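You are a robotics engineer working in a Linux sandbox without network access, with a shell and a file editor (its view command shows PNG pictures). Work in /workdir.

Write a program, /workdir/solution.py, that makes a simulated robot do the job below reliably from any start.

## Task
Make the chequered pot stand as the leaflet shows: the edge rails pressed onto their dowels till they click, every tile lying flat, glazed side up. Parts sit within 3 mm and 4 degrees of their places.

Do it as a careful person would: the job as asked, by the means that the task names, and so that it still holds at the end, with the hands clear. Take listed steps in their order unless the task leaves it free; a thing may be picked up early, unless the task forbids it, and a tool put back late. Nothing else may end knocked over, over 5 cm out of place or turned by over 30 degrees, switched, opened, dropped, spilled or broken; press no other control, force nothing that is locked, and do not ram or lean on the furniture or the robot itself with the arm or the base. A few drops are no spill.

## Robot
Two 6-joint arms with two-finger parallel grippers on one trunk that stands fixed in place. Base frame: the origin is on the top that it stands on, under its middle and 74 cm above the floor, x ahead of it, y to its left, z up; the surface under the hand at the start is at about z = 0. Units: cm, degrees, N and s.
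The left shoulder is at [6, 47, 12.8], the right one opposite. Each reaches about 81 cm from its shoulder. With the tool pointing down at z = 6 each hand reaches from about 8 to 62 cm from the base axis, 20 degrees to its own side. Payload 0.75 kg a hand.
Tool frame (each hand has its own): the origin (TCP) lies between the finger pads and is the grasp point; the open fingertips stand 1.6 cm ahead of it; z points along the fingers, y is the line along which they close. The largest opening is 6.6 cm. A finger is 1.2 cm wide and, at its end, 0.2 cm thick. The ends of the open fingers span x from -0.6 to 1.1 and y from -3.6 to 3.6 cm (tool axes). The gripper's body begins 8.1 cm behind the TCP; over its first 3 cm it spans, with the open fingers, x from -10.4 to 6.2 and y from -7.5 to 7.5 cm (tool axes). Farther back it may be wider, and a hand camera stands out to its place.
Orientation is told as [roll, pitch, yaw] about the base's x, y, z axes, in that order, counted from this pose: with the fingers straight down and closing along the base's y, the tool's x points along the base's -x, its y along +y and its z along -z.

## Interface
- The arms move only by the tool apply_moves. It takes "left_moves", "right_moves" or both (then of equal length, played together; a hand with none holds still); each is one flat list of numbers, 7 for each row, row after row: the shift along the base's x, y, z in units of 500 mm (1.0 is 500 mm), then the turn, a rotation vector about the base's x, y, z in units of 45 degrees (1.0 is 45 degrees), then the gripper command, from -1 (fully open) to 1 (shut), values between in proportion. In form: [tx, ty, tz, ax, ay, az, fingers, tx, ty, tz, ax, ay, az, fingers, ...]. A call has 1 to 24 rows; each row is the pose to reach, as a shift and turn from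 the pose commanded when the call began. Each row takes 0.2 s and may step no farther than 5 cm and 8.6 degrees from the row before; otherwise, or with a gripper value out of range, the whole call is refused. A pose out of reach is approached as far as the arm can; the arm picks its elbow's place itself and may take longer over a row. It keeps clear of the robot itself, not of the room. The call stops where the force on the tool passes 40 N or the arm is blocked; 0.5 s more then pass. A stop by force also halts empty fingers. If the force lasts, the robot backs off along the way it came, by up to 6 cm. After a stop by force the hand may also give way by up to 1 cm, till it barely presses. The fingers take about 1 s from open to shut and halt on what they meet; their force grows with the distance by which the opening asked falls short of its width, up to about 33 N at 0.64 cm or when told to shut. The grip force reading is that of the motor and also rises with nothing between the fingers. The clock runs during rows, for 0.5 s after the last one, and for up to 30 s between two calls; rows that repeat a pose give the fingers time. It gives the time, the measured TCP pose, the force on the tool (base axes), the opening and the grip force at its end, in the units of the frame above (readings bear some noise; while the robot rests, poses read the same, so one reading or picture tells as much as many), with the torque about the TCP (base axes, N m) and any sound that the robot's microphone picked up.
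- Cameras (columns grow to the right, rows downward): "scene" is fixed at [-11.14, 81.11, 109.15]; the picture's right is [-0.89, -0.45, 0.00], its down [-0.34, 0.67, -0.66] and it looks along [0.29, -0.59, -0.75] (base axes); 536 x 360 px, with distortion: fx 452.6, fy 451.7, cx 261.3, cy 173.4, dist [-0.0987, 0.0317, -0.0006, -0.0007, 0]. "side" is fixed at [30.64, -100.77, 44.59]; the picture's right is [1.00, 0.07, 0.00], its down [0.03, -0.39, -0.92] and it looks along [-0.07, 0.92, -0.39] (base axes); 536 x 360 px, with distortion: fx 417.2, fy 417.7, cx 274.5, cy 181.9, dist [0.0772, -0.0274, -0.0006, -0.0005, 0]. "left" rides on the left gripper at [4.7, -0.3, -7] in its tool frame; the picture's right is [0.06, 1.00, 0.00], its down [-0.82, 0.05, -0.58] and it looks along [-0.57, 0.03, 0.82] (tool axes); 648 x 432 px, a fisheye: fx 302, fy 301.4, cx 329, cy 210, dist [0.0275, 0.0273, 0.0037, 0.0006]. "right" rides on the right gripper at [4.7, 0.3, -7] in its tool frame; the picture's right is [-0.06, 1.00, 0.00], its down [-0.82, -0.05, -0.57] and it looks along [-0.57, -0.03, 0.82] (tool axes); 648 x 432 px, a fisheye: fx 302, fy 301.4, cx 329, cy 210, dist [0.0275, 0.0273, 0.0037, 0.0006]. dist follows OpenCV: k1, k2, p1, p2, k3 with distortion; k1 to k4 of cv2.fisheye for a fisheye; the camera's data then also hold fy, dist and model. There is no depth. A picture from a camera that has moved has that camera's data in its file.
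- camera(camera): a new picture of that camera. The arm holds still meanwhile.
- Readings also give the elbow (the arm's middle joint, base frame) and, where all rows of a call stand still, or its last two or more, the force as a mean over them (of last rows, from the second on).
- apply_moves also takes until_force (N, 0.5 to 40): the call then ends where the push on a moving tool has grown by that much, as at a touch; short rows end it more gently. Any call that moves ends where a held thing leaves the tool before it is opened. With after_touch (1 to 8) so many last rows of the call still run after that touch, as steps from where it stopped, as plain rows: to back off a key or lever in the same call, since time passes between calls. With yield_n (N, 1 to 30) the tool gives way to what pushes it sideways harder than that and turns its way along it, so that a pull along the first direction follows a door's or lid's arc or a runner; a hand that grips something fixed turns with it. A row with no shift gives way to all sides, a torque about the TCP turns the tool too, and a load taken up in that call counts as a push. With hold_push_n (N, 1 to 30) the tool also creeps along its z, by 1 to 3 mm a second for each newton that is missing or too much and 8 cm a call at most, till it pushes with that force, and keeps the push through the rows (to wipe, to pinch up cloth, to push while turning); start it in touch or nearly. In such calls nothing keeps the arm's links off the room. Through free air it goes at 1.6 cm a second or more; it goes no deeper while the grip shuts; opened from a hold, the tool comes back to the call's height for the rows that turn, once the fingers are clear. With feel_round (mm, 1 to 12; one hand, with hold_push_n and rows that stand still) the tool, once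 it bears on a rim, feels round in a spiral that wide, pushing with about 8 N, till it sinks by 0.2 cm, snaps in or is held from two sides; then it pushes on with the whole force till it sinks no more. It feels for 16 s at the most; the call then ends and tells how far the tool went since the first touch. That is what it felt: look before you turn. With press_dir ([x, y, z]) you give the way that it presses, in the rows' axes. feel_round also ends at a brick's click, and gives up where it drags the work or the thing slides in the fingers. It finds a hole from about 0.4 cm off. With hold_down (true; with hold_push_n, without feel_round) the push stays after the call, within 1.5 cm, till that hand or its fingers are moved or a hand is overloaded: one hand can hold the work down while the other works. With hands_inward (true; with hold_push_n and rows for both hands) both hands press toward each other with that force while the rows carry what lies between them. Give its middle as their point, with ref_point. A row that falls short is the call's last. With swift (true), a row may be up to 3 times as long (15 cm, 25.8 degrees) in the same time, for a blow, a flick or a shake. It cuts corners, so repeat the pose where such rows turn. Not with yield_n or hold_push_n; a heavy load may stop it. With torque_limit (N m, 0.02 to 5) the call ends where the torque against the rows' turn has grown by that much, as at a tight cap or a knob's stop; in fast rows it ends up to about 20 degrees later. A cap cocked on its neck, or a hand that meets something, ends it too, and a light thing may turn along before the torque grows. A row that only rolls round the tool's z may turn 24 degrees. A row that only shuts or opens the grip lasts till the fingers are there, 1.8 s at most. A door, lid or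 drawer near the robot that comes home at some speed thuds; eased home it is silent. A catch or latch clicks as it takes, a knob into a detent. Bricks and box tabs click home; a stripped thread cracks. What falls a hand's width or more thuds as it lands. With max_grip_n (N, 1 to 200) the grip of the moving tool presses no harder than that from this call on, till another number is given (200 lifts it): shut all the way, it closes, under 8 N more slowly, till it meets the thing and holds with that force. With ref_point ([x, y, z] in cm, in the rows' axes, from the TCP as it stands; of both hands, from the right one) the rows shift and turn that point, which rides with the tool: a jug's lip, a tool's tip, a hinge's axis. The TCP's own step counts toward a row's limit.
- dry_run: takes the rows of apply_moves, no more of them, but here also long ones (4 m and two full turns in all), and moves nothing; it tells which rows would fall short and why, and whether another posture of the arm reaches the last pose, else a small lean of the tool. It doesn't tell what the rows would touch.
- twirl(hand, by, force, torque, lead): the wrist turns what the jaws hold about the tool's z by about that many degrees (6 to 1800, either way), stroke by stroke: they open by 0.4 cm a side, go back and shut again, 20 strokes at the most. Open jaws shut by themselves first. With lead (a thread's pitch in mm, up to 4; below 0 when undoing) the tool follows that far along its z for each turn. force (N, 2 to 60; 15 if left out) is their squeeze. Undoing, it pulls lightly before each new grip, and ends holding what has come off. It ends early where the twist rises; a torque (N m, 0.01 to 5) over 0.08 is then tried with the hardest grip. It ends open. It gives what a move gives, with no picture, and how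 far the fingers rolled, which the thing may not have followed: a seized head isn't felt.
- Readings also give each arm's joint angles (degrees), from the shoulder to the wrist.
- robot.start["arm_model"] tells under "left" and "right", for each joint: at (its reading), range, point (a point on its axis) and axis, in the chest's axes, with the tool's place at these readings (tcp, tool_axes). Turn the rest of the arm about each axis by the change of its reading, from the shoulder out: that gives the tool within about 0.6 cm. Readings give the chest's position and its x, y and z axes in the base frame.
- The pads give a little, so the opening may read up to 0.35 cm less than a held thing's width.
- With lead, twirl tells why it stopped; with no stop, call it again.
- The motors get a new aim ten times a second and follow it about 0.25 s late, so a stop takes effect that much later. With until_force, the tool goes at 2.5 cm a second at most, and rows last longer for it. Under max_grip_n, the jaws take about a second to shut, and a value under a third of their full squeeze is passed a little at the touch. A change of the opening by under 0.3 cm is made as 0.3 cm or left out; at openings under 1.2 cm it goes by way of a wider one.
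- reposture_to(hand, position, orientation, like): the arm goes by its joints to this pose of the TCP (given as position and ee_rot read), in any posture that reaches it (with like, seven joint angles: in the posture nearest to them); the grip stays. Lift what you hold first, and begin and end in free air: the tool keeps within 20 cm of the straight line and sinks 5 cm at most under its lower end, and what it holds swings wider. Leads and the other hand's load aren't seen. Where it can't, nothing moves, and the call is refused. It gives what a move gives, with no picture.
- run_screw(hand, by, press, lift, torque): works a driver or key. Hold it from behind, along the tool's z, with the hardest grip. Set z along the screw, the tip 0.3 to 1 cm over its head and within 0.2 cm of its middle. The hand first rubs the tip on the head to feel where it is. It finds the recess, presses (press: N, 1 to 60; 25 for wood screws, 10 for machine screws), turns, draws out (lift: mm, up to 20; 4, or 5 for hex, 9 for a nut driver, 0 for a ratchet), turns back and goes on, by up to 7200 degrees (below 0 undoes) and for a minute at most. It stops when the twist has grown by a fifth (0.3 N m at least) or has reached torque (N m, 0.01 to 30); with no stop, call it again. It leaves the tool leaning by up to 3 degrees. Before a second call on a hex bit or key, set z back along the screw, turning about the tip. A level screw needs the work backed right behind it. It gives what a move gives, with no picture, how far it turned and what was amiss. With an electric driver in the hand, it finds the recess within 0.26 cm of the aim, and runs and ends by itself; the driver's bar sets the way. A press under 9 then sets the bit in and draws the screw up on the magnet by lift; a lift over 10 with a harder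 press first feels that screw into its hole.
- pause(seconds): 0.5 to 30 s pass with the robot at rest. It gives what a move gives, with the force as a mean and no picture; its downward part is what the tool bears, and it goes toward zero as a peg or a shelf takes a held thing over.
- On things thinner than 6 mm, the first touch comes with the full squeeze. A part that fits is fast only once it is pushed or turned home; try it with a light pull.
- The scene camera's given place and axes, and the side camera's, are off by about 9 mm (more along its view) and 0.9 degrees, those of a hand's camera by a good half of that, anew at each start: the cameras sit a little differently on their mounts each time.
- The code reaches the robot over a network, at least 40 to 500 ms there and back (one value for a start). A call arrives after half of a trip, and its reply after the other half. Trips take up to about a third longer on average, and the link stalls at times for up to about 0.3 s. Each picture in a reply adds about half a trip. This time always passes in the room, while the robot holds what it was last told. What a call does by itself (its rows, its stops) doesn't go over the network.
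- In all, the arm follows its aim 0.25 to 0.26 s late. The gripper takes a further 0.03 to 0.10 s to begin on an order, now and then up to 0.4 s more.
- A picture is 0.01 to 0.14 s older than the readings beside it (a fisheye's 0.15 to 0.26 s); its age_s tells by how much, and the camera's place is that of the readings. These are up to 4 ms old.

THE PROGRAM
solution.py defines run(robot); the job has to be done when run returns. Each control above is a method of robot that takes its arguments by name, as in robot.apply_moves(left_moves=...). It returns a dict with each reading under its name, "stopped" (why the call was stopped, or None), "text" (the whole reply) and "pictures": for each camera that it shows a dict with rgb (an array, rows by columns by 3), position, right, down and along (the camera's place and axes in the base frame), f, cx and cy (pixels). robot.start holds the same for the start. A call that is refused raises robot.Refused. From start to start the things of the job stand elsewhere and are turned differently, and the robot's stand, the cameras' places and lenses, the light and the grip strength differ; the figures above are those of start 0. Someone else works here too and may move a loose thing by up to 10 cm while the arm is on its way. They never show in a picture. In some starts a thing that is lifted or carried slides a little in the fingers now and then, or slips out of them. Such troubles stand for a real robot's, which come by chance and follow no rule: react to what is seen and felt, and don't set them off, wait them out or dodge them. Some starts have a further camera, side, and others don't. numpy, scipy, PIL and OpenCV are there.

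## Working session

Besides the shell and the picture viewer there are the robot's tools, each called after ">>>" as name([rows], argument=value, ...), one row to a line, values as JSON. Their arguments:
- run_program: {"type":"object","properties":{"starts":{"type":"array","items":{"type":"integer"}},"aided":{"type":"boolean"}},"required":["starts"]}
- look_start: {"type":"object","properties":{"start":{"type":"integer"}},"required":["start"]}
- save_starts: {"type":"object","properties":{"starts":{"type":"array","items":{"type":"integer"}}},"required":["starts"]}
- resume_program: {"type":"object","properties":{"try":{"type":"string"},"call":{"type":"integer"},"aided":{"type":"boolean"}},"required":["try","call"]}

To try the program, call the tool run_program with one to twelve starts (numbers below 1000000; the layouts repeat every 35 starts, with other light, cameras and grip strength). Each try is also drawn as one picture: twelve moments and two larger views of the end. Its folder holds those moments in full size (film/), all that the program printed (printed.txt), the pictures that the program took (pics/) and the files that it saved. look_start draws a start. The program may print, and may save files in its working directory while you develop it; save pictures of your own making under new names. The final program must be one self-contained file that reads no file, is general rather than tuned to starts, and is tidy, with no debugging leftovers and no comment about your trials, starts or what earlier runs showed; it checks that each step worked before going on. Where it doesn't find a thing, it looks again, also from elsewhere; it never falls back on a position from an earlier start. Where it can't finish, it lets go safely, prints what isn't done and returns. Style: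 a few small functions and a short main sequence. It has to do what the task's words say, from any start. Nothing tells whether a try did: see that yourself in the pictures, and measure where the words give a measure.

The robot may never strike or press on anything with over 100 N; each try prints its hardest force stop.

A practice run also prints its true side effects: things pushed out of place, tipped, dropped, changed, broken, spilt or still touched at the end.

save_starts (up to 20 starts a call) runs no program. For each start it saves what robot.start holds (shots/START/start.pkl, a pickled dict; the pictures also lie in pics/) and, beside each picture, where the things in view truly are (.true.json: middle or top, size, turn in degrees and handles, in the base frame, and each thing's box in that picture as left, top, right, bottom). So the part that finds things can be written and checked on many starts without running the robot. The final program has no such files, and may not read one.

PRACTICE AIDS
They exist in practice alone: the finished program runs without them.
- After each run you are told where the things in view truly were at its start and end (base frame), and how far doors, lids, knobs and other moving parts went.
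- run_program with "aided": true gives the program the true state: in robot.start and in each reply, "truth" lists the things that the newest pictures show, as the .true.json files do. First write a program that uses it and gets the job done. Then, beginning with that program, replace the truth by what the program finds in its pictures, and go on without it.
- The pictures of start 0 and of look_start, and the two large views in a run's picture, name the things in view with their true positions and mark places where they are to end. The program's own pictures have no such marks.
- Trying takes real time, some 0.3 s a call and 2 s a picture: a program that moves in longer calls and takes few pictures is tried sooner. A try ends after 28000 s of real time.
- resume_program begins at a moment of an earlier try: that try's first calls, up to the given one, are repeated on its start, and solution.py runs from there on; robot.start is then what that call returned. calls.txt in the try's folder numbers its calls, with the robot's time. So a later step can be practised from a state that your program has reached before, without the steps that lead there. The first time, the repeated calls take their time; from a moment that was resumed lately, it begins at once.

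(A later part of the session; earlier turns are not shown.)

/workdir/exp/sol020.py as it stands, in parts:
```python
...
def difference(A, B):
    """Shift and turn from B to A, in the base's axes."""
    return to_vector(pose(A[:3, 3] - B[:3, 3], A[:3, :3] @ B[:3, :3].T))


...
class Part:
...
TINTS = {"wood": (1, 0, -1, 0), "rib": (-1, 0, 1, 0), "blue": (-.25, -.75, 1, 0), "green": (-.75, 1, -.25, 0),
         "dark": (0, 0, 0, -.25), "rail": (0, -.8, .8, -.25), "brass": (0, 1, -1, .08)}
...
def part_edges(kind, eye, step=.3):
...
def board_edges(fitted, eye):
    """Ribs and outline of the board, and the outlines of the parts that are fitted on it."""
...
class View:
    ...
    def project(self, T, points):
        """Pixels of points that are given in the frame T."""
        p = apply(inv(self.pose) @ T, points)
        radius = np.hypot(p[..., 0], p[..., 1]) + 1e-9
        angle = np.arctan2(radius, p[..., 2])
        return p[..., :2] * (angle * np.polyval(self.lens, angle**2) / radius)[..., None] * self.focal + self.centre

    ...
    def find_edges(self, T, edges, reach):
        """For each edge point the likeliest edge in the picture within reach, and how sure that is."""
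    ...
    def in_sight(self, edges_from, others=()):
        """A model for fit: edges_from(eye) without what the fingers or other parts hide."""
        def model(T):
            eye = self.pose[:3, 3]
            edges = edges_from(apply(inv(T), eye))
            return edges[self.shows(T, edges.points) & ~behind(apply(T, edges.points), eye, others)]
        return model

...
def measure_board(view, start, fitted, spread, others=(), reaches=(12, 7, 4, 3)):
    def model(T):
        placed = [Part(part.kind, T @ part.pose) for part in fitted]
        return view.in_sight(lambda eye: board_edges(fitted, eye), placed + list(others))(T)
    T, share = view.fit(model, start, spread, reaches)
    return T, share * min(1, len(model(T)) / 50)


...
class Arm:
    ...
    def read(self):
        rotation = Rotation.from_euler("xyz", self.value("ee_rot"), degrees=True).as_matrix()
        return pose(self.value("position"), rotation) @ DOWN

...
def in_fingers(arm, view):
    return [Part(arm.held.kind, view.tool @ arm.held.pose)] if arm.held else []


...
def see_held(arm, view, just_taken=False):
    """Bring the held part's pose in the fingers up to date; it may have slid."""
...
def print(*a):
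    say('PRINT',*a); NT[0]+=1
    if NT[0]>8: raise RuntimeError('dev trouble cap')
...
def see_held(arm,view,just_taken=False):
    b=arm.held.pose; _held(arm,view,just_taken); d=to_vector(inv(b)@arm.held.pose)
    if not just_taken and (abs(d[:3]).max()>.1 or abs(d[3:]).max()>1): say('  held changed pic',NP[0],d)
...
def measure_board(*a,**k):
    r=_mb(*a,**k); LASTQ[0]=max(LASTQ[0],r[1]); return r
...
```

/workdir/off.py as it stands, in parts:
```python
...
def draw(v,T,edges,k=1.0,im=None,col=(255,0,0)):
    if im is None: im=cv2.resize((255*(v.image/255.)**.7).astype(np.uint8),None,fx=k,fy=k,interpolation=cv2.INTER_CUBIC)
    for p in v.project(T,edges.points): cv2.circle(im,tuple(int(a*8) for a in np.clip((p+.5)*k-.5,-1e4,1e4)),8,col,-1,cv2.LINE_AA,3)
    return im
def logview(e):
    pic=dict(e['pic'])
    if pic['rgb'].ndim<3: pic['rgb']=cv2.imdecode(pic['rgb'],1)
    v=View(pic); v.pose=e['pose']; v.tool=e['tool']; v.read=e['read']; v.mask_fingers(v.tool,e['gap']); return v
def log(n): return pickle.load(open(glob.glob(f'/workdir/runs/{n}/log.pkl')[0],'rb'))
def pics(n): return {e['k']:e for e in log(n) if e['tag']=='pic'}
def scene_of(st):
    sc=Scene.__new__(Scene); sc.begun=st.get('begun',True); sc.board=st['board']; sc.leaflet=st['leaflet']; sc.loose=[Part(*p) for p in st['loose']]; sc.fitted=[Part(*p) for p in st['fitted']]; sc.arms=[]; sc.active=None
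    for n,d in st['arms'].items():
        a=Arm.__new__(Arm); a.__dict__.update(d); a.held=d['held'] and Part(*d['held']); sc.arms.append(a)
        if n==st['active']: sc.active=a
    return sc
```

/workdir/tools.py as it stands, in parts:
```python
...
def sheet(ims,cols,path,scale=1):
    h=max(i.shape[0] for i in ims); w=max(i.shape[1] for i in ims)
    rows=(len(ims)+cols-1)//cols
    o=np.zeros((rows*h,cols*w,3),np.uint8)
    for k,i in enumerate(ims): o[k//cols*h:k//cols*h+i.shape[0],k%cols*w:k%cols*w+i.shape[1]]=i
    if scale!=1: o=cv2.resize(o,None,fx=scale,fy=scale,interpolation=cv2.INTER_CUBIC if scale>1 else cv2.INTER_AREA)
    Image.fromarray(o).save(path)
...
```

View /workdir/runs/020_start0/film.png

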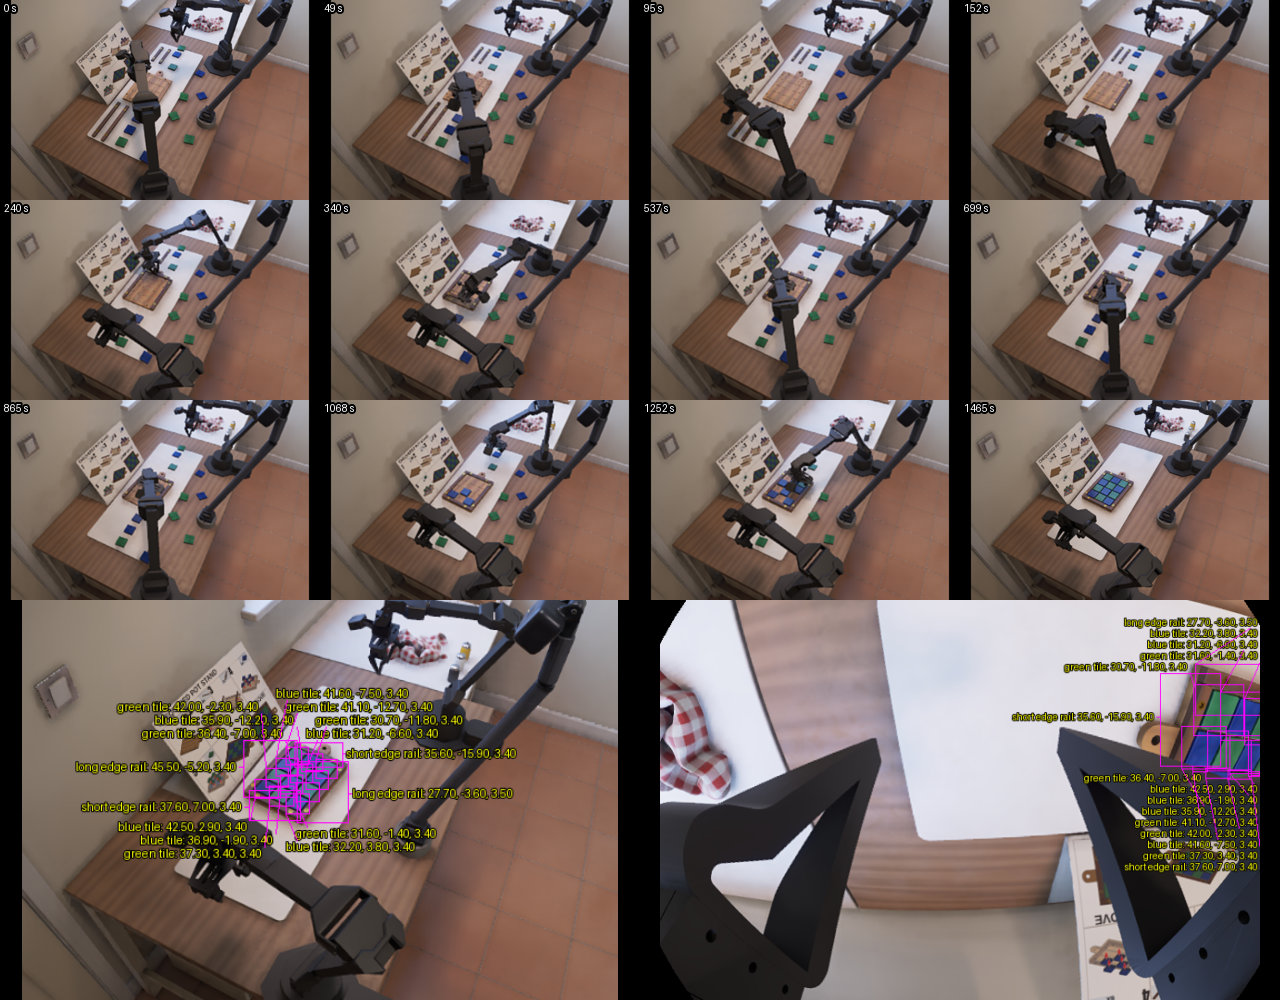

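```bash
cd /workdir; for r in 2 4; do echo; grep '^\[' runs/020_start$r/out.txt | cut -c1-150 | grep -v 'lined\|snap'; done
```

```text
[21 44.5] calib 0.44 8 [36.99  0.56  0.39] (array([-1.28,  0.07, -0.03,  2.21,  2.05,  2.94,  0.31,  0.65,  0.18]), 0.97) (array([ 1.76, -0.16, -0.16,
[42 91.6] survey {'blue': 6, 'green': 6, 'long': 2, 'short': 2}
[42 91.6] JOB left long [46.82 28.48  1.56] tilt 1 -> [-8.9  0. ] lean 0 x 0.3
[52 114.5]   held pic 22 tilt was 1 [ 0.05  0.02  0.09  1.09 -0.3  -0.05] bite 0.78 1.7
[66 138.4]   sink True steps 8 depth 0.7 [ 0.   -0.01 -0.68] [ 2.2 -6.9  4.1]
[72 144.4]   inspect pic 25 [-0.08 -0.08  0.2  -0.01 -0.52 -0.79] truth long  [28.0, 0.3, 3.5] yaw -91.0 tilt 0
[78 155.5]   pressed [[2.4, -4.6, 15.8]]
[78 155.5] JOB left long [41.28 28.45  1.67] tilt 0 -> [8.9 0. ] lean 20 x 3.4
[88 175.4]   held pic 28 tilt was 1 [-0.17 -0.01  0.08 -0.74 -0.06  0.31] bite 0.76 1.67
[101 208.1]   sink True steps 2 depth 0.7 [-0.03  0.02 -0.63] [ 5.7 -5.1  4.6]
[107 214.6]   inspect pic 31 [-0.    0.1   0.31 -0.    0.32 -0.44] truth long  [45.7, 0.1, 3.5] yaw -90.0 tilt 0
[115 230.6]   pressed [[-11.9, 11.5, 11.2]]
[115 230.6] JOB right short [ 41.34 -31.48   1.93] tilt 0 -> [  0.  -11.5] lean 20 x 0.9
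[121 247.5] PRINT Setback: the short rail isn't where it was.
[124 252.6]  look_round right [ 41. -32.  45.] {'blue': 6, 'green': 6, 'long': 0, 'short': 2}
[124 252.6] JOB right short [ 46.89 -31.46   1.78] tilt 0 -> [  0.  -11.5] lean 20 x 0.9
[133 268.5]   held pic 37 tilt was 0 [ 0.09 -0.01 -0.1  -0.25 -0.17  0.01] bite 0.58 1.7
[145 295.8]   sink True steps 3 depth 0.7 [ 0.02 -0.02 -0.44] [-3.1 -5.7  3.2]
[151 301.8]   inspect pic 40 [-0.04 -0.02  0.03  0.   -0.02  0.06] truth short [36.7, -11.3, 3.5] yaw 90.0 tilt 0
[158 313.7]   pressed [[-5.1, -7.3, 16.2]]
[158 313.7] JOB right short [ 41.96 -25.53   1.73] tilt 0 -> None lean 20 x 0.9
[167 330.2]   held pic 43 tilt was 0 [ 0.21 -0.01 -0.11  0.04 -0.06 -0.02] bite 0.58 1.7
[173 344.2] JOB left short [31.89  2.71  3.85] tilt 0 -> [ 0.  11.5] lean 0 x 0.3
[183 366.0]   held pic 46 tilt was 0 [ 0.    0.01  0.02  0.34  0.16 -0.11] bite 0.7 1.7
[185 371.1]   board pic 47 0.58 [ 0.13 -0.06 -0.05  0.07 -0.22 -0.19]
[188 377.1]   held changed pic 48 [-0.01 -0.01  0.12  0.45  0.22 -0.02]
[188 377.1]   board pic 48 0.66 [-0.04  0.02  0.02 -0.08 -0.12 -0.16]
[192 386.5]   sink True steps 2 depth 0.7 [-0.05  0.01 -0.68] [ 3.1 -2.3  4.1]
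[198 392.5]   board pic 49 0.67 [-0.01  0.01  0.06 -0.08 -0.18  0.14]
[198 392.5]   inspect pic 49 [ 0.02  0.05  0.01  0.01 -0.37 -0.14] truth short [36.9, 11.7, 3.5] yaw 89.0 tilt 0
[205 408.1]   pressed [[3.1, -1.2, 13.8]]
[205 408.1] JOB left blue [17.63 12.97  1.05] tilt 15 -> [-5.2  7.8] lean 20 x 0.9
[214 425.2]   held pic 52 tilt was 17 [ 0.12  0.01  0.1   0.48 -0.18 -0.28] bite 0.7 4.69
[222 443.7]   sink True steps 1 depth 0.23 [-0.09  0.01 -0.28] [-0.1  0.4  2. ]
[227 449.1]   inspect pic 55 [-0.01 -0.05  0.02 -0.11  1.38 -0.14] truth blue  [31.7, 8.1, 3.4] yaw 179.0 tilt 0
[227 449.1] JOB left blue [33.21 30.08  1.41] tilt 4 -> [0.  2.6] lean 20 x 0.9
[236 467.2]   held pic 58 tilt was 0 [-0.04  0.01  0.08  0.14  0.   -0.21] bite 0.68 4.69
[241 477.7]   held changed pic 60 [-0.05  0.    0.09 -0.33 -2.77  0.02]
[244 485.1]   sink True steps 1 depth 0.12 [-0.01  0.04 -0.11] [-0.7  3.9  2.6]
[249 490.2]   inspect pic 61 [ 0.03  0.02  0.35  0.34 -0.07 -0.07] truth blue  [36.8, 2.9, 3.4] yaw 0.0 tilt 0
[260 505.2]   inspect pic 62 [-0.02 -0.05  0.06 -0.97 -4.16  0.45] truth blue  [36.8, 2.9, 3.4] yaw 0.0 tilt 0
[271 520.5]   inspect pic 63 [-0.02 -0.04 -0.   -0.42 -0.71  0.19] truth blue  [36.8, 2.9, 3.4] yaw -1.0 tilt 0
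[271 520.5] JOB left blue [32.31 21.12  1.59] tilt 2 -> [5.2 7.8] lean 20 x 0.9
[280 535.8]   held pic 66 tilt was 0 [-0.28  0.01  0.05  0.03  0.72 -0.23] bite 0.64 4.69
[287 549.9]   sink True steps 1 depth 0.29 [-0.06 -0.01 -0.25] [ 3.1 -2.9  5.6]
[292 555.1]   inspect pic 69 [-0.01 -0.07 -0.03 -0.51 -1.36  0.31] truth blue  [42.0, 8.1, 3.4] yaw -90.0 tilt 0
[292 555.1] JOB right blue [ 12.22 -32.76   1.55] tilt 2 -> [ 0.  -7.8] lean 20 x 0.9
[303 581.6]   held pic 72 tilt was 1 [ 0.13 -0.01  0.04  0.4   0.15  0.03] bite 0.64 4.69
[312 603.9]   sink True steps 1 depth 0.28 [-0.13  0.01 -0.29] [0.5 0.6 2.3]
[317 609.2]   inspect pic 75 [-0.12  0.09  0.06 -0.13  0.94 -0.14] truth blue  [36.7, -7.4, 3.4] yaw -90.0 tilt 0
[317 609.2] JOB right blue [ 32.27 -31.93   1.81] tilt 4 -> [-5.2 -2.6] lean 10 x 0.6
[326 625.0]   held pic 78 tilt was 1 [ 0.06 -0.    0.07 -0.04 -0.53 -0.04] bite 0.67 4.69
[333 640.2]   sink True steps 1 depth 0.25 [-0.11 -0.02 -0.38] [-3.8 -6.3  1.1]
[338 645.5]   inspect pic 81 [-0.06 -0.05  0.06 -0.6   2.73 -0.33] truth blue  [31.5, -2.3, 3.4] yaw -90.0 tilt 0
[338 645.5] JOB right blue [ 17.47 -21.64   1.71] tilt 14 -> [ 5.2 -2.6] lean 20 x 0.9
[347 661.3]   held pic 84 tilt was 15 [ 0.05 -0.01  0.04 -0.05  0.28 -0.06] bite 0.64 4.69
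[350 668.1]   board pic 85 0.86 [-0.07 -0.24  0.06  0.33 -0.03  0.2 ]
[355 678.4]   sink True steps 1 depth 0.28 [-0.09 -0.05 -0.39] [-4.  -3.7  1. ]
[360 683.4]   inspect pic 87 [-0.07  0.07  0.03 -0.63 -0.09 -0.18] truth blue  [41.9, -2.3, 3.4] yaw -90.0 tilt 0
[360 683.4] JOB right green [ 24.57 -34.91   1.73] tilt 11 -> [-5.2 -7.8] lean 20 x 0.9
[372 706.5]   held pic 91 tilt was 0 [ 0.01 -0.01 -0.1   0.04 -0.12 -0.18] bite 0.5 4.69
[374 711.2]   board pic 92 0.84 [-0.    0.44  0.1  -0.02 -0.04 -0.01]
[384 737.2]   sink True steps 1 depth 0.33 [-0.09 -0.   -0.44] [-2.3 -5.5 -0.3]
[389 742.4]   inspect pic 94 [-0.05 -0.    0.15 -0.39 -0.03 -0.02] truth green [31.5, -7.5, 3.4] yaw 180.0 tilt 0
[389 742.4] JOB right green [ 22.11 -12.91   1.85] tilt 1 -> [-5.2  2.6] lean 20 x 0.9
[398 758.3]   held pic 97 tilt was 0 [-0.01 -0.01  0.07 -0.46 -0.02 -0.21] bite 0.67 4.69
[405 772.5]   sink True steps 1 depth 0.24 [-0.16  0.05 -0.22] [1.1 2.8 5.2]
[410 777.8]   inspect pic 100 [-0.04  0.03  0.09 -1.31  0.06  0.13] truth green [31.6, 3.0, 3.4] yaw -90.0 tilt 0
[410 777.8] JOB right green [ 32.18 -23.88   1.97] tilt 1 -> [ 0.  -2.6] lean 20 x 0.9
[419 794.9]   held pic 103 tilt was 0 [ 0.04 -0.01  0.13 -0.12 -0.03 -0.04] bite 0.73 4.69
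[427 814.0]   sink True steps 1 depth 0.18 [-0.17 -0.17 -0.33] [-5.  -9.8 -0.6]
[432 819.0]   inspect pic 106 [-0.02  0.05  0.03  0.33  0.05  0.06] truth green [36.7, -2.2, 3.4] yaw -1.0 tilt 0
[432 819.0] JOB right green [ 33.72 -43.59   0.33] tilt 4 -> [ 5.2 -7.8] lean 0 x 0.3
[442 840.9]   held pic 109 tilt was 2 [-0.02 -0.   -0.1  -0.27 -1.64 -0.22] bite 0.52 4.69
[444 846.4]   board pic 110 0.89 [ 0.03 -0.28  0.01 -0.04  0.15 -0.11]
[451 862.6]   sink True steps 1 depth 0.33 [-0.1  -0.05 -0.36] [-2.4 -2.1  3.4]
[456 867.9]   inspect pic 112 [ 0.04  0.06 -0.08 -0.4  -0.34 -0.22] truth green [41.9, -7.4, 3.4] yaw 179.0 tilt 0
[456 867.9] JOB left green [ 9.32 24.05  0.83] tilt 0 -> [0.  7.8] lean 20 x 0.9
[466 888.3]   held pic 115 tilt was 1 [ 0.01  0.01  0.05 -0.16 -0.2  -0.05] bite 0.65 4.69
[471 899.9]   held changed pic 117 [-0.01  0.    0.11  0.45  2.52 -0.04]
[474 907.7]   sink True steps 1 depth 0.18 [-0.1   0.01 -0.12] [1.2 1.1 5.3]
[479 912.9]   inspect pic 118 [-0.1   0.02  0.09  1.06  0.67  0.53] truth green [36.8, 8.2, 3.4] yaw -1.0 tilt 0
[479 912.9] JOB left green [32.95 42.46  1.18] tilt 26 -> [5.2 2.6] lean 20 x 0.9
[488 930.7]   held pic 121 tilt was 26 [-0.05  0.01 -0.    0.11  1.75 -0.15] bite 0.58 4.69
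[496 950.5]   sink True steps 1 depth 0.33 [-0.05  0.09 -0.31] [-1.6  3.8  3.2]
[501 955.9]   inspect pic 124 [ 0.01 -0.06 -0.1  -0.38  1.84  0.28] truth green [41.9, 3.0, 3.4] yaw 179.0 tilt 0
[503 965.0] END cpu 21

[21 41.5] calib 0.56 8 [37.15  5.01  0.28] (array([-0.14,  0.04,  0.03,  0.34, -1.69,  0.17, -0.3 , -0.03,  0.26]), 0.99) (array([ 0.74, -0.03, -0.08,
[42 85.6] survey {'blue': 6, 'green': 6, 'long': 2, 'short': 2}
[42 85.6] JOB left long [47.02 33.05  1.63] tilt 1 -> [-8.9  0. ] lean 10 x 0.6
[52 107.8]   held pic 22 tilt was 1 [ 0.    0.    0.1   0.25 -0.52 -0.06] bite 0.78 1.72
[54 112.7]   board pic 23 0.9 [ 0.06 -0.29 -0.12 -0.62 -1.08  0.02]
[59 122.4]   sink True steps 1 depth 0.7 [-0.02 -0.04 -0.59] [-0.1  0.9  4.6]
[65 127.8]   inspect pic 25 [-0.04 -0.08  0.17  0.01  0.02 -0.67] truth long  [28.1, 5.0, 3.5] yaw -90.0 tilt 0
[71 137.8]   pressed [[-4.5, 10.1, 12.0]]
[71 137.8] JOB left long [41.49 33.01  1.8 ] tilt 1 -> [8.9 0. ] lean 20 x 0.9
[81 156.4]   held pic 28 tilt was 1 [ 0.05 -0.01  0.15 -1.14  0.08  0.05] bite 0.83 1.72
[83 161.0]   board pic 29 0.75 [ 0.04  0.36  0.04 -0.08  0.55 -0.11]
[94 187.2]   sink True steps 2 depth 0.7 [-0.01  0.05 -0.54] [-1.5  0.8  4.5]
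[100 192.6]   inspect pic 31 [-0.18  0.04  0.8   0.05  1.88 -0.04] truth long  [45.9, 5.0, 3.5] yaw -90.0 tilt 0
[107 204.1]   pressed [[-9.0, 9.3, 13.9]]
[107 204.1] JOB right short [ 47.24 -26.86   1.85] tilt 1 -> [  0.  -11.5] lean 10 x 0.6
[118 228.2]   held pic 34 tilt was 1 [ 0.1  -0.   -0.02  0.13 -0.29 -0.1 ] bite 0.66 1.72
[120 232.8]   board pic 35 0.85 [ 0.11 -0.24  0.07 -0.1   0.08  0.18]
[127 244.6]   sink True steps 3 depth 0.7 [ 0.06  0.02 -0.64] [ -8.6 -10.3   3.6]
[133 251.2]   inspect pic 37 [-0.   -0.02  0.02  0.01 -0.33  0.03] truth short [37.0, -6.5, 3.5] yaw 90.0 tilt 0
[142 264.3]   pressed [[-6.6, -10.6, 23.1]]
[142 264.3] JOB right short [ 41.7  -26.87   2.  ] tilt 0 -> None lean 20 x 0.9
[151 279.9]   held pic 40 tilt was 1 [-0.02  0.    0.    0.7  -0.51 -0.11] bite 0.69 1.72
[157 294.6] JOB left short [32.24  6.98  3.85] tilt 0 -> [ 0.  11.5] lean 20 x 0.9
[167 316.2]   held pic 43 tilt was 0 [-0.04  0.01  0.04  0.75 -0.6  -0.07] bite 0.73 1.72
[179 345.7]   sink True steps 1 depth 0.7 [-0.07  0.04 -0.65] [0.7 0.1 3.3]
[185 351.1]   inspect pic 46 [-0.03  0.05 -0.   -0.01 -0.62 -0.09] truth short [36.9, 16.5, 3.5] yaw 90.0 tilt 0
[194 364.2]   pressed [[-6.0, 7.1, 24.5]]
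[194 364.2] JOB left blue [31.47 23.12  1.58] tilt 5 -> [-5.2  7.8] lean 20 x 0.9
[203 379.2]   held pic 49 tilt was 1 [-0.02  0.    0.12  0.02 -0.14  0.08] bite 0.72 4.68
[208 387.7]   board pic 51 0.62 [-0.02  0.02  0.12 -0.51 -0.36 -0.05]
[212 397.9]   sink True steps 1 depth 0.21 [-0.07 -0.01 -0.17] [0.2 0.9 4.3]
[217 402.7]   board pic 52 0.71 [-0.24  0.2   0.14 -0.52 -0.26  1.34]
[217 402.7]   inspect pic 52 [ 0.08 -0.03 -0.13 -2.89  1.27 -0.55] truth blue  [31.3, 12.9, 3.4] yaw 1.0 tilt 0
[228 416.8]   inspect pic 53 [ 0.04 -0.04 -0.12 -0.65 -0.34  0.02] truth blue  [31.2, 12.9, 3.4] yaw 1.0 tilt 0
[228 416.8] JOB left blue [31.85 31.97  1.65] tilt 1 -> [0.  2.6] lean 20 x 0.9
[237 432.4]   held pic 56 tilt was 1 [0.15 0.   0.18 0.36 0.16 0.14] bite 0.78 4.68
[244 445.8]   sink True steps 1 depth 0.14 [-0.11 -0.05 -0.12] [0.1 0.8 2.3]
[249 450.6]   inspect pic 59 [-0.11 -0.01  0.29  0.23 -1.84 -0.07] truth blue  [36.6, 7.8, 3.4] yaw 1.0 tilt 0
[260 464.7]   inspect pic 60 [ 0.01 -0.05  0.06  0.51  0.75  0.21] truth blue  [36.7, 7.8, 3.4] yaw 1.0 tilt 0
[260 464.7] JOB left blue [21.1  31.95  1.67] tilt 2 -> [5.2 7.8] lean 10 x 0.6
[269 479.9]   held pic 63 tilt was 1 [-0.    0.01  0.02  0.27 -0.2   0.14] bite 0.62 4.68
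[279 503.0]   sink True steps 1 depth 0.31 [-0.11 -0.07 -0.24] [ 3.3 -2.2  3.7]
[284 507.8]   inspect pic 66 [ 0.07 -0.1  -0.14 -0.39 -0.28 -0.22] truth blue  [41.7, 13.1, 3.4] yaw -89.0 tilt 0
[284 507.8] JOB right blue [ 17.12 -27.85   0.47] tilt 5 -> [-5.2 -2.6] lean 20 x 0.9
[294 527.0]   held pic 69 tilt was 13 [ 0.07 -0.01  0.07  0.09  0.62 -0.37] bite 0.66 4.68
[303 547.1]   sink True steps 1 depth 0.26 [-0.01  0.02 -0.23] [1.4 0.9 2.9]
[308 551.7]   inspect pic 72 [ 0.03  0.07  0.24 -2.56  0.04 -0.11] truth blue  [31.5, 2.5, 3.4] yaw -179.0 tilt 0
[308 551.7] JOB right blue [ 40.88 -39.91   1.78] tilt 4 -> [ 0.  -7.8] lean 20 x 0.9
[318 570.8]   held pic 75 tilt was 0 [ 0.08 -0.01  0.02  0.02  0.22 -0.03] bite 0.62 4.68
[328 594.5]   sink True steps 1 depth 0.3 [-0.07  0.05 -0.3 ] [-2.7 -2.7  0.7]
[333 599.1]   inspect pic 78 [ 0.    0.09  0.05 -0.13  0.37  0.09] truth blue  [36.8, -2.6, 3.4] yaw 1.0 tilt 0
[333 599.1] JOB right blue [ 21.33 -40.51   1.75] tilt 18 -> [ 5.2 -2.6] lean 28 x 1.1
[341 619.9]    !! right hand out of reach, approached as far as the arm can row 23 (row 23: the arm would meet the robot's body; short by 0.6 cm and 0
[341 619.9] PRINT Setback: right hand out of reach, approached as far as the arm can.
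[345 628.9]  look_round right [ 21. -40.  45.] {'blue': 1, 'green': 6, 'long': 0, 'short': 0}
[345 628.9] JOB right blue [ 21.46 -40.6    1.85] tilt 20 -> [ 5.2 -2.6] lean 28 x 1.1
[357 652.9]   held pic 86 tilt was 20 [ 0.11 -0.   -0.02  0.12  0.05  0.11] bite 0.58 4.68
[366 671.8]   sink True steps 1 depth 0.33 [-0.07 -0.04 -0.41] [-6.4 -7.5  1.7]
[371 676.7]   inspect pic 89 [-0.07 -0.05  0.11  0.89  1.32 -0.36] truth blue  [41.9, 2.7, 3.4] yaw -179.0 tilt 0
[371 676.7] JOB right green [ 24.34 -24.18   1.92] tilt 1 -> [-5.2 -7.8] lean 10 x 0.6
[380 692.5]   held pic 92 tilt was 1 [ 0.   -0.   -0.04  0.18 -0.55 -0.04] bite 0.57 4.68
[387 706.2]   sink True steps 1 depth 0.33 [-0.03  0.01 -0.41] [0.4 1.7 2.8]
[392 710.7]   inspect pic 95 [-0.01  0.05  0.01  0.04 -2.29  0.33] truth green [31.7, -2.8, 3.4] yaw -178.0 tilt 0
[392 710.7] JOB right green [ 32.63 -19.34   2.13] tilt 1 -> [ 5.2 -7.8] lean 20 x 0.9
[402 729.8]   held pic 98 tilt was 0 [ 0.1  -0.01  0.01 -0.11  0.24 -0.04] bite 0.61 4.68
[413 755.1]   sink True steps 1 depth 0.28 [-0.12  0.05 -0.2 ] [-2.1 -3.7  3.8]
[418 760.0]   inspect pic 101 [ 0.01  0.03 -0.02 -0.43  1.1   0.19] truth green [42.1, -2.5, 3.4] yaw -89.0 tilt 0
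[418 760.0] JOB right green [ 33.72 -38.35   2.03] tilt 2 -> [ 0.  -2.6] lean 20 x 0.9
[429 779.6]   held pic 105 tilt was 1 [-0.09 -0.01  0.01 -0.26  0.4  -0.16] bite 0.6 4.68
[437 796.0]   sink True steps 2 depth 0.3 [-0.07  0.02 -0.3 ] [-0.8 -1.6  1.4]
[442 800.6]   inspect pic 108 [-0.02 -0.   -0.02  0.4   0.8   0.08] truth green [36.7, 2.6, 3.4] yaw -88.0 tilt 0
[442 800.6] JOB left green [11.16 30.1   0.62] tilt 0 -> [0.  7.8] lean 20 x 0.9
[453 823.9]   held pic 111 tilt was 1 [ 0.1   0.01 -0.05 -0.12 -0.01  0.32] bite 0.55 4.68
[460 838.4]   sink True steps 1 depth 0.33 [-0.09  0.04 -0.32] [-0.8  2.1  3.3]
[465 843.3]   inspect pic 114 [-0.15  0.04  0.08  0.    0.01  0.2 ] truth green [36.5, 13.0, 3.4] yaw 1.0 tilt 0
[465 843.3] JOB left green [21.35  1.51  1.82] tilt 1 -> [-5.2  2.6] lean 20 x 0.9
[475 861.9]   held pic 117 tilt was 1 [-0.08  0.    0.16  0.1   0.31  0.04] bite 0.76 4.68
[483 875.2]   sink True steps 2 depth 0.14 [-0.    0.07 -0.1 ] [-3.   8.7  4.4]
[488 880.5]   inspect pic 120 [ 0.02  0.03 -0.1  -0.72  1.28 -0.63] truth green [31.4, 7.6, 3.4] yaw 1.0 tilt 0
[488 880.5] JOB left green [33.85 47.75  0.74] tilt 18 -> [5.2 2.6] lean 0 x 0.3
[498 898.2]   held pic 123 tilt was 19 [0.07 0.02 0.21 0.76 0.48 0.36] bite 0.81 4.68
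[504 910.4]   held changed pic 125 [-0.01 -0.    0.01  1.61 -0.13  0.5 ]
[511 929.3]   sink True steps 1 depth 0.12 [-0.09  0.03 -0.14] [ 3.6 -3.2  2.9]
[516 933.8]   inspect pic 126 [ 0.03 -0.18 -0.32  0.11  0.98 -0.25] truth green [41.8, 7.9, 3.4] yaw -89.0 tilt 0
[517 938.7] END cpu 21
```

```bash
cd /workdir; cat > /tmp/b.py <<'E'
exec(open('/workdir/off.py').read())
P=pics('020_start0'); ims=[]
for k in map(int,sys.argv[1:]):
    e=P[k]; v=logview(e); sc=scene_of(e['scene']); arm=sc.active
    im=None
    if arm.held:
        see_held(arm,v); p=in_fingers(arm,v)[0]
        ed=v.in_sight(lambda eye:part_edges(p.kind,eye))(p.pose); im=draw(v,p.pose,ed,1.4,None,(0,255,255))
    hid=in_fingers(arm,v)+sc.loose
    T,s=measure_board(v,sc.board,sc.fitted,(1,1,.3,.8,.8,2),hid)
    placed=[Part(p.kind,T@p.pose) for p in sc.fitted]
    ed=v.in_sight(lambda eye:board_edges(sc.fitted,eye),placed+hid)(T)
    f,out,sure=v.find_edges(T,ed,3); px=v.project(T,ed.points); ok=(sure>.3)&(np.linalg.norm(f-px,axis=1)<1.4)
    im=draw(v,T,ed[ok],1.4,im,(0,255,0)); draw(v,T,ed[~ok],1.4,im,(255,0,0))
    print(k,round(s,2),len(ed),{n:(int(ok[ed.names==n].sum()),int((ed.names==n).sum())) for n in set(ed.names)},difference(T,sc.board))
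    ims.append(im)
sheet(ims,2,'/workdir/v/a.png')
E
python3 /tmp/b.py 41 64 77 87
```

```text
Traceback (most recent call last):
  File "/tmp/b.py", line 7, in <module>
    see_held(arm,v); p=in_fingers(arm,v)[0]
    ~~~~~~~~^^^^^^^
  File "<string>", line 113, in see_held
  File "<string>", line 98, in holding
  File "<string>", line 33, in opening
  File "<string>", line 30, in value
AttributeError: 'Arm' object has no attribute 'reply'
```

View /workdir/v/a.png

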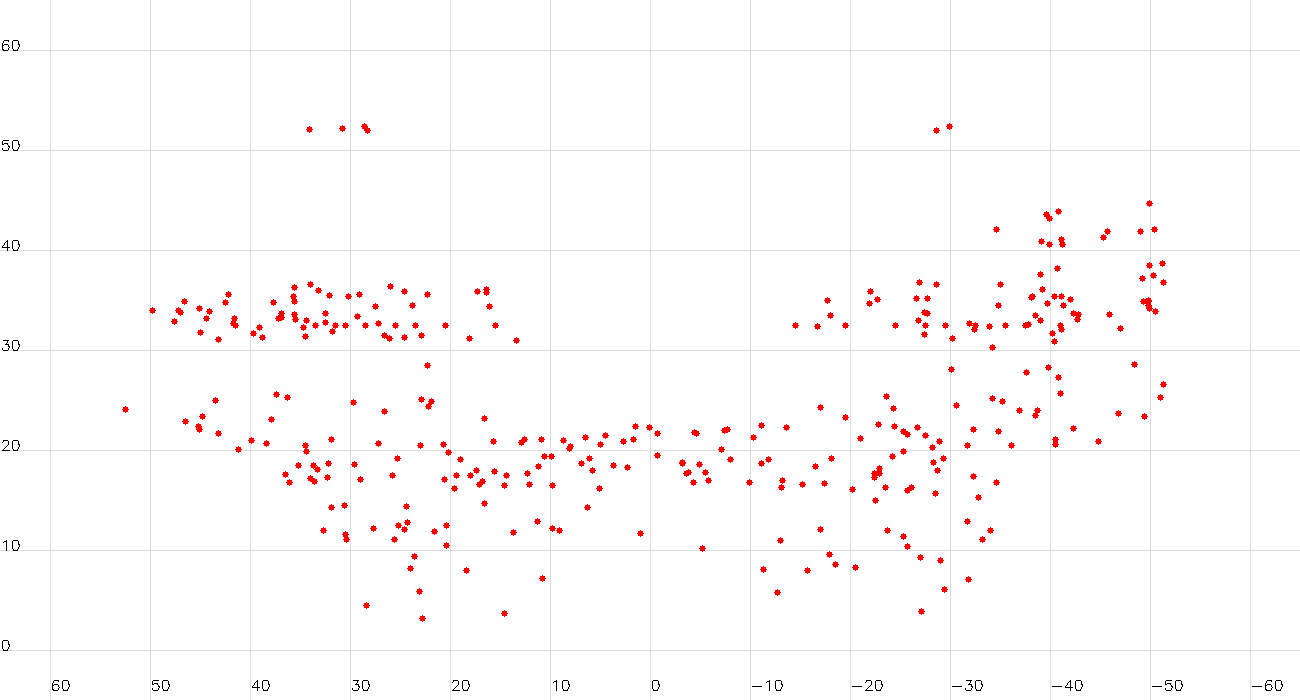

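```bash
cd /workdir; sed -i "s/a.held=d\['held'\] and Part(\*d\['held'\]);/a.held=d['held'] and Part(*d['held']); a.opening=lambda a=a:a.held.size[1]-.1 if a.held else a.gap;/" off.py; sed -i "s/^P=pics('020_start0')/P=pics(sys.argv[1])/; s/sys.argv\[1:\]/sys.argv[2:]/" /tmp/b.py; cp /tmp/b.py exp/showheld.py; python3 exp/showheld.py 020_start0 41 64 77 87
```

```text
41 0.37 97 {np.str_('rib'): (28, 91), np.str_('brass'): (4, 4), np.str_('rail'): (2, 2)} [ 0.03 -0.11  0.1   0.15  0.04 -0.14]
64 0.53 87 {np.str_('rib'): (25, 65), np.str_('dark'): (4, 5), np.str_('brass'): (9, 11), np.str_('rail'): (6, 6)} [ 0.02 -0.09 -0.03  0.06  0.2   0.05]
77 0.83 71 {np.str_('rib'): (55, 68), np.str_('brass'): (1, 2), np.str_('rail'): (1, 1)} [ 0.03 -0.02 -0.08  0.15 -0.24  0.04]
87 0.68 112 {np.str_('rib'): (57, 80), np.str_('dark'): (5, 8), np.str_('brass'): (9, 20), np.str_('rail'): (4, 4)} [0.03 0.04 0.07 0.34 0.31 0.01]
```

View /workdir/v/a.png

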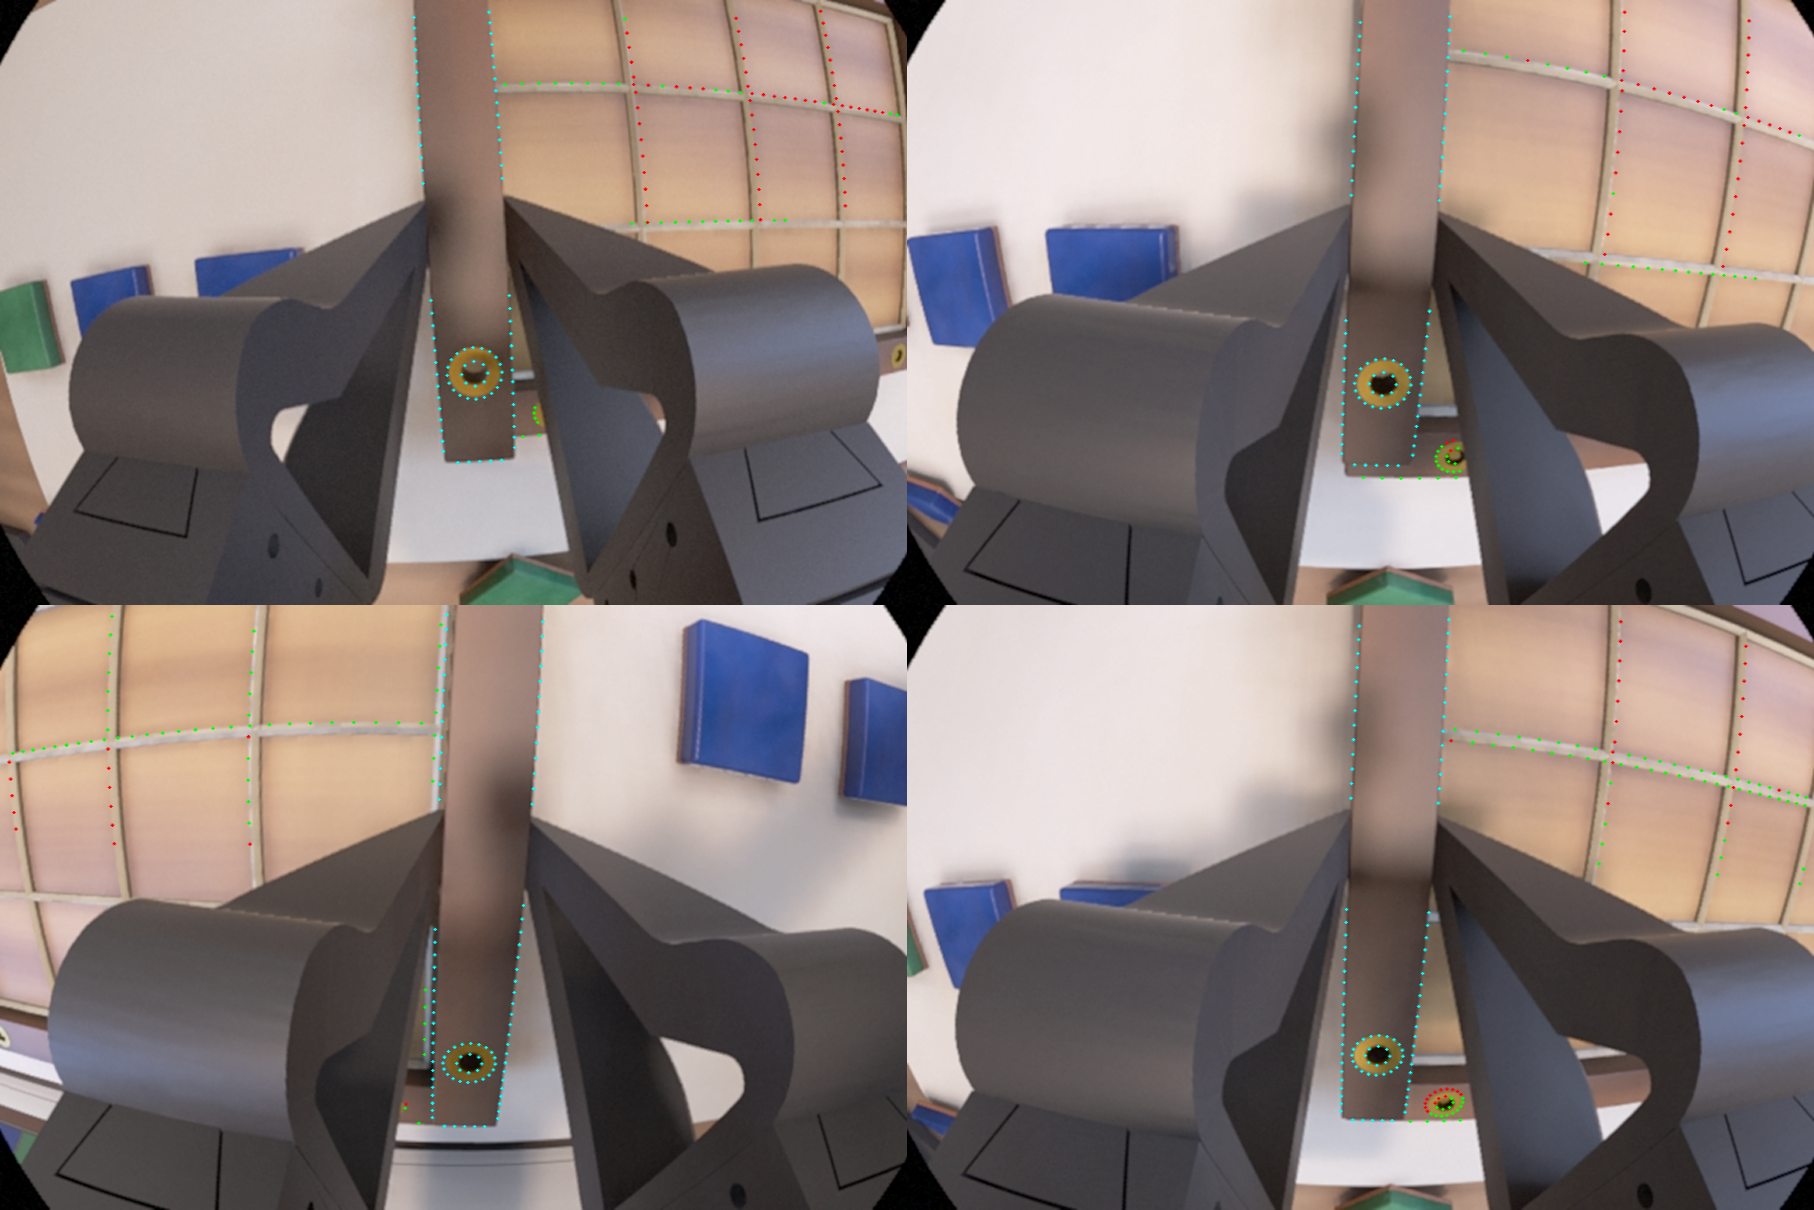

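```bash
cd /workdir; cat > /tmp/b.py <<'E'
exec(open('/workdir/off.py').read())
L=log('020_start0')
for a,b in ((369,398),(404,412),(92,106)):
  T0=None
  for e in L:
    if e['tag']=='play' and a<e['call']<b:
        n=e['n']
        if T0 is None: T0=e['tool']; A0=e['aim']
        print(e['call'],e['where'][-6:],'tool',difference(e['tool'],T0),'aim',difference(e['aim'],A0)[:3],'F',e['reply'][n+'_force'])
  print()
E
python3 /tmp/b.py
cat > /tmp/c.py <<'E'
exec(open('/workdir/off.py').read())
res={}
opts={'old':(-1,0,1,0),'g':(-2,2,0,0),'gb':(-1.7,1.2,.5,0),'gb2':(-2,1.5,.5,0),'gb3':(-2.2,2.4,-.2,0),'gb4':(-3,2.5,.5,0)}
base={}
for run in ('020_start0','020_start2','020_start4'):
    for k,e in pics(run).items():
        if not e['where'].startswith('line_up') or 'locate' in e['where']: continue
        v=logview(e); sc=scene_of(e['scene']); arm=sc.active; hid=in_fingers(arm,v)+sc.loose
        for nm,t in opts.items():
            TINTS['rib']=t
            T,s=measure_board(v,sc.board,sc.fitted,(1,1,.3,.8,.8,2),hid)
            if nm=='old': T0=T
            res.setdefault(nm,[]).append((s,*difference(T,T0)))
for nm,a in res.items():
    a=np.array(a); print(nm,np.percentile(a[:,0],(0,5,10,25,50)),a[:,1:].std(0))
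E
python3 /tmp/c.py
```

```text
370 settle tool [0. 0. 0. 0. 0. 0.] aim [0. 0. 0.] F [0.9, -1.0, 3.0]
371 k>sink tool [-0.14  0.06 -0.54  0.48  0.18 -0.1 ] aim [-0.07  0.15 -1.03] F [-1.5, 2.2, 7.2]
372 k>sink tool [-0.14  0.05 -0.55  0.48  0.18 -0.1 ] aim [ 0.09  0.16 -1.16] F [-6.8, 7.5, 8.3]
373 k>sink tool [-0.14  0.04 -0.55  0.48  0.18 -0.1 ] aim [ 0.25  0.18 -1.21] F [-5.7, 7.4, 9.6]
374 k>sink tool [-0.14  0.02 -0.56  0.48  0.28 -0.11] aim [ 0.42  0.19 -1.21] F [-10.4, 12.8, 10.4]
375 k>sink tool [-0.14  0.01 -0.56  0.48  0.28 -0.11] aim [ 0.4   0.29 -1.21] F [-7.7, 7.0, 11.5]
376 k>sink tool [-0.13  0.01 -0.56  0.57  0.46 -0.29] aim [ 0.64  0.33 -1.21] F [-11.8, 12.1, 10.2]
377 k>sink tool [-0.12 -0.04 -0.55  0.75  0.65 -0.44] aim [ 0.89  0.37 -1.21] F [-13.5, 13.3, 11.1]
378 k>sink tool [ 0.04 -0.06 -0.55  0.74  0.82 -0.76] aim [ 1.12  0.46 -1.21] F [-15.9, 13.6, 11.5]
379 k>sink tool [ 0.04 -0.07 -0.55  0.73  0.81 -0.86] aim [ 1.03  0.41 -1.21] F [-11.7, 7.9, 11.8]
380 k>sink tool [ 0.05 -0.07 -0.55  0.73  0.81 -0.86] aim [ 0.94  0.37 -1.21] F [-11.7, 8.2, 11.7]
381 k>sink tool [ 0.05 -0.07 -0.55  0.73  0.71 -0.85] aim [ 0.69  0.35 -1.21] F [-6.1, 1.6, 13.5]
382 k>sink tool [ 0.05 -0.08 -0.57  0.83  0.52 -0.71] aim [ 0.45  0.32 -1.21] F [-2.5, -2.4, 14.1]
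383 k>sink tool [ 0.05 -0.07 -0.57  0.82  0.23 -0.69] aim [ 0.2   0.31 -1.2 ] F [0.6, -5.2, 14.9]
384 k>sink tool [ 0.05 -0.07 -0.57  0.82  0.23 -0.69] aim [ 0.3   0.27 -1.21] F [-2.8, -0.1, 11.9]
385 k>sink tool [ 0.05 -0.08 -0.57  0.82  0.23 -0.69] aim [ 0.41  0.24 -1.21] F [-4.1, -0.6, 11.2]
386 k>sink tool [ 0.06 -0.08 -0.57  0.82  0.23 -0.69] aim [ 0.51  0.22 -1.21] F [-7.2, 6.5, 11.6]
387 k>sink tool [ 0.06 -0.08 -0.57  0.82  0.23 -0.69] aim [ 0.45  0.47 -1.21] F [-1.2, -4.4, 14.4]
388 k>sink tool [ 0.05 -0.06 -0.59  0.35  0.03 -0.82] aim [ 0.38  0.71 -1.2 ] F [2.2, -10.5, 13.2]
389 k>sink tool [-0.02 -0.03 -0.61  0.07  0.04 -0.81] aim [ 0.32  0.96 -1.2 ] F [3.0, -14.1, 12.4]
390 k>sink tool [-0.03 -0.02 -0.61 -0.21 -0.06 -0.89] aim [ 0.45  1.17 -1.2 ] F [4.8, -16.2, 11.3]
391 k>sink tool [-0.03  0.17 -0.71 -0.21  0.02 -0.88] aim [ 0.59  1.38 -1.2 ] F [3.1, -16.6, 9.7]
392 k>sink tool [-0.03  0.17 -0.71 -0.21  0.02 -0.88] aim [ 0.8   1.43 -1.21] F [0.9, -15.6, 10.4]
393 k>sink tool [-0.02  0.18 -0.72 -0.31  0.02 -0.91] aim [ 0.64  1.48 -1.2 ] F [2.1, -15.9, 10.1]
394 k>sink tool [-0.04  0.26 -0.72 -0.41 -0.09 -1.03] aim [ 0.48  1.53 -1.2 ] F [5.1, -18.2, 8.6]
395 k>sink tool [-0.04  0.27 -0.72 -0.41 -0.09 -1.02] aim [ 0.34  1.46 -1.2 ] F [6.0, -17.8, 8.3]
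396 k>sink tool [-0.06  0.3  -0.71 -0.31 -0.09 -0.99] aim [ 0.39  1.21 -1.2 ] F [-0.4, -3.1, 3.8]
397 k>sink tool [-0.02  0.32 -0.7   0.16  0.21 -0.86] aim [ 0.44  0.96 -1.2 ] F [-4.4, 1.9, 4.3]

405 settle tool [0. 0. 0. 0. 0. 0.] aim [0. 0. 0.] F [-0.8, 1.5, 2.6]
406 k>sink tool [-0.04 -0.01 -0.41  0.3   0.09  0.11] aim [-0.06  0.12 -1.  ] F [-2.7, 5.6, 6.7]
407 k>sink tool [-0.04 -0.01 -0.41  0.3   0.09  0.11] aim [ 0.03  0.17 -1.14] F [-2.6, 4.0, 9.2]
408 k>sink tool [-0.04 -0.02 -0.41  0.3   0.09  0.01] aim [ 0.12  0.21 -1.18] F [-3.4, 3.5, 9.2]
409 k>sink tool [-0.04 -0.02 -0.41  0.3   0.09  0.01] aim [ 0.21  0.25 -1.18] F [-5.2, 3.2, 11.7]
410 k>sink tool [-0.04 -0.03 -0.42  0.3   0.09  0.01] aim [ 0.11  0.3  -1.18] F [-2.1, -1.6, 13.2]
411 k>sink tool [-0.05 -0.03 -0.42  0.2   0.09 -0.01] aim [ 0.    0.36 -1.18] F [0.6, -4.7, 14.1]

93 settle tool [0. 0. 0. 0. 0. 0.] aim [0. 0. 0.] F [0.0, -0.3, 2.4]
94 k>sink tool [-0.04  0.04 -0.35  0.01  0.52  0.02] aim [-0.08  0.12 -1.  ] F [-5.2, 6.2, 6.6]
95 k>sink tool [-0.04  0.03 -0.35 -0.09  0.52  0.03] aim [-0.02  0.19 -1.16] F [-5.7, 6.6, 8.3]
96 k>sink tool [-0.04  0.03 -0.35 -0.19  0.61 -0.02] aim [ 0.05  0.26 -1.21] F [-5.1, 5.7, 8.2]
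97 k>sink tool [-0.04  0.03 -0.35 -0.19  0.61  0.09] aim [ 0.13  0.33 -1.21] F [-9.8, 9.4, 8.1]
98 k>sink tool [-0.01  0.07 -0.38 -0.29  0.69 -0.06] aim [ 0.19  0.55 -1.21] F [-1.0, -0.3, 8.3]
99 k>sink tool [-0.02  0.16 -0.48 -0.38  0.94 -0.09] aim [ 0.21  0.72 -1.2 ] F [5.0, -4.6, 11.4]
100 k>sink tool [-0.03  0.16 -0.49 -0.48  0.95  0.02] aim [ 0.28  0.79 -1.2 ] F [1.1, -3.9, 9.6]
101 k>sink tool [-0.02  0.16 -0.49 -0.48  0.95  0.02] aim [ 0.33  0.55 -1.21] F [-10.0, 7.1, 5.8]
102 k>sink tool [-0.01  0.15 -0.49 -0.29  1.12 -0.1 ] aim [ 0.37  0.3  -1.21] F [-15.1, 12.2, 6.2]
103 k>sink tool [ 0.17  0.01 -0.43 -0.11  0.85 -0.4 ] aim [ 0.39  0.05 -1.22] F [-14.5, 14.2, 7.2]
104 k>sink tool [ 0.17  0.02 -0.44 -0.2   0.76 -0.34] aim [ 0.14  0.1  -1.21] F [3.7, 0.1, 14.8]
105 k>sink tool [ 0.07  0.06 -0.89  0.02  0.59 -0.09] aim [-0.1   0.14 -1.21] F [2.7, -2.2, 4.7]

old [0.37 0.52 0.64 0.74 0.8 ] [0. 0. 0. 0. 0. 0.]
g [0.55 0.68 0.7  0.76 0.81] [0.   0.02 0.02 0.06 0.08 0.02]
gb [0.48 0.64 0.69 0.75 0.81] [0.   0.02 0.01 0.04 0.07 0.01]
gb2 [0.49 0.66 0.69 0.75 0.81] [0.   0.02 0.01 0.06 0.07 0.01]
gb3 [0.62 0.69 0.72 0.77 0.82] [0.01 0.02 0.02 0.1  0.08 0.03]
gb4 [0.53 0.68 0.72 0.77 0.81] [0.   0.02 0.02 0.07 0.08 0.02]
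```

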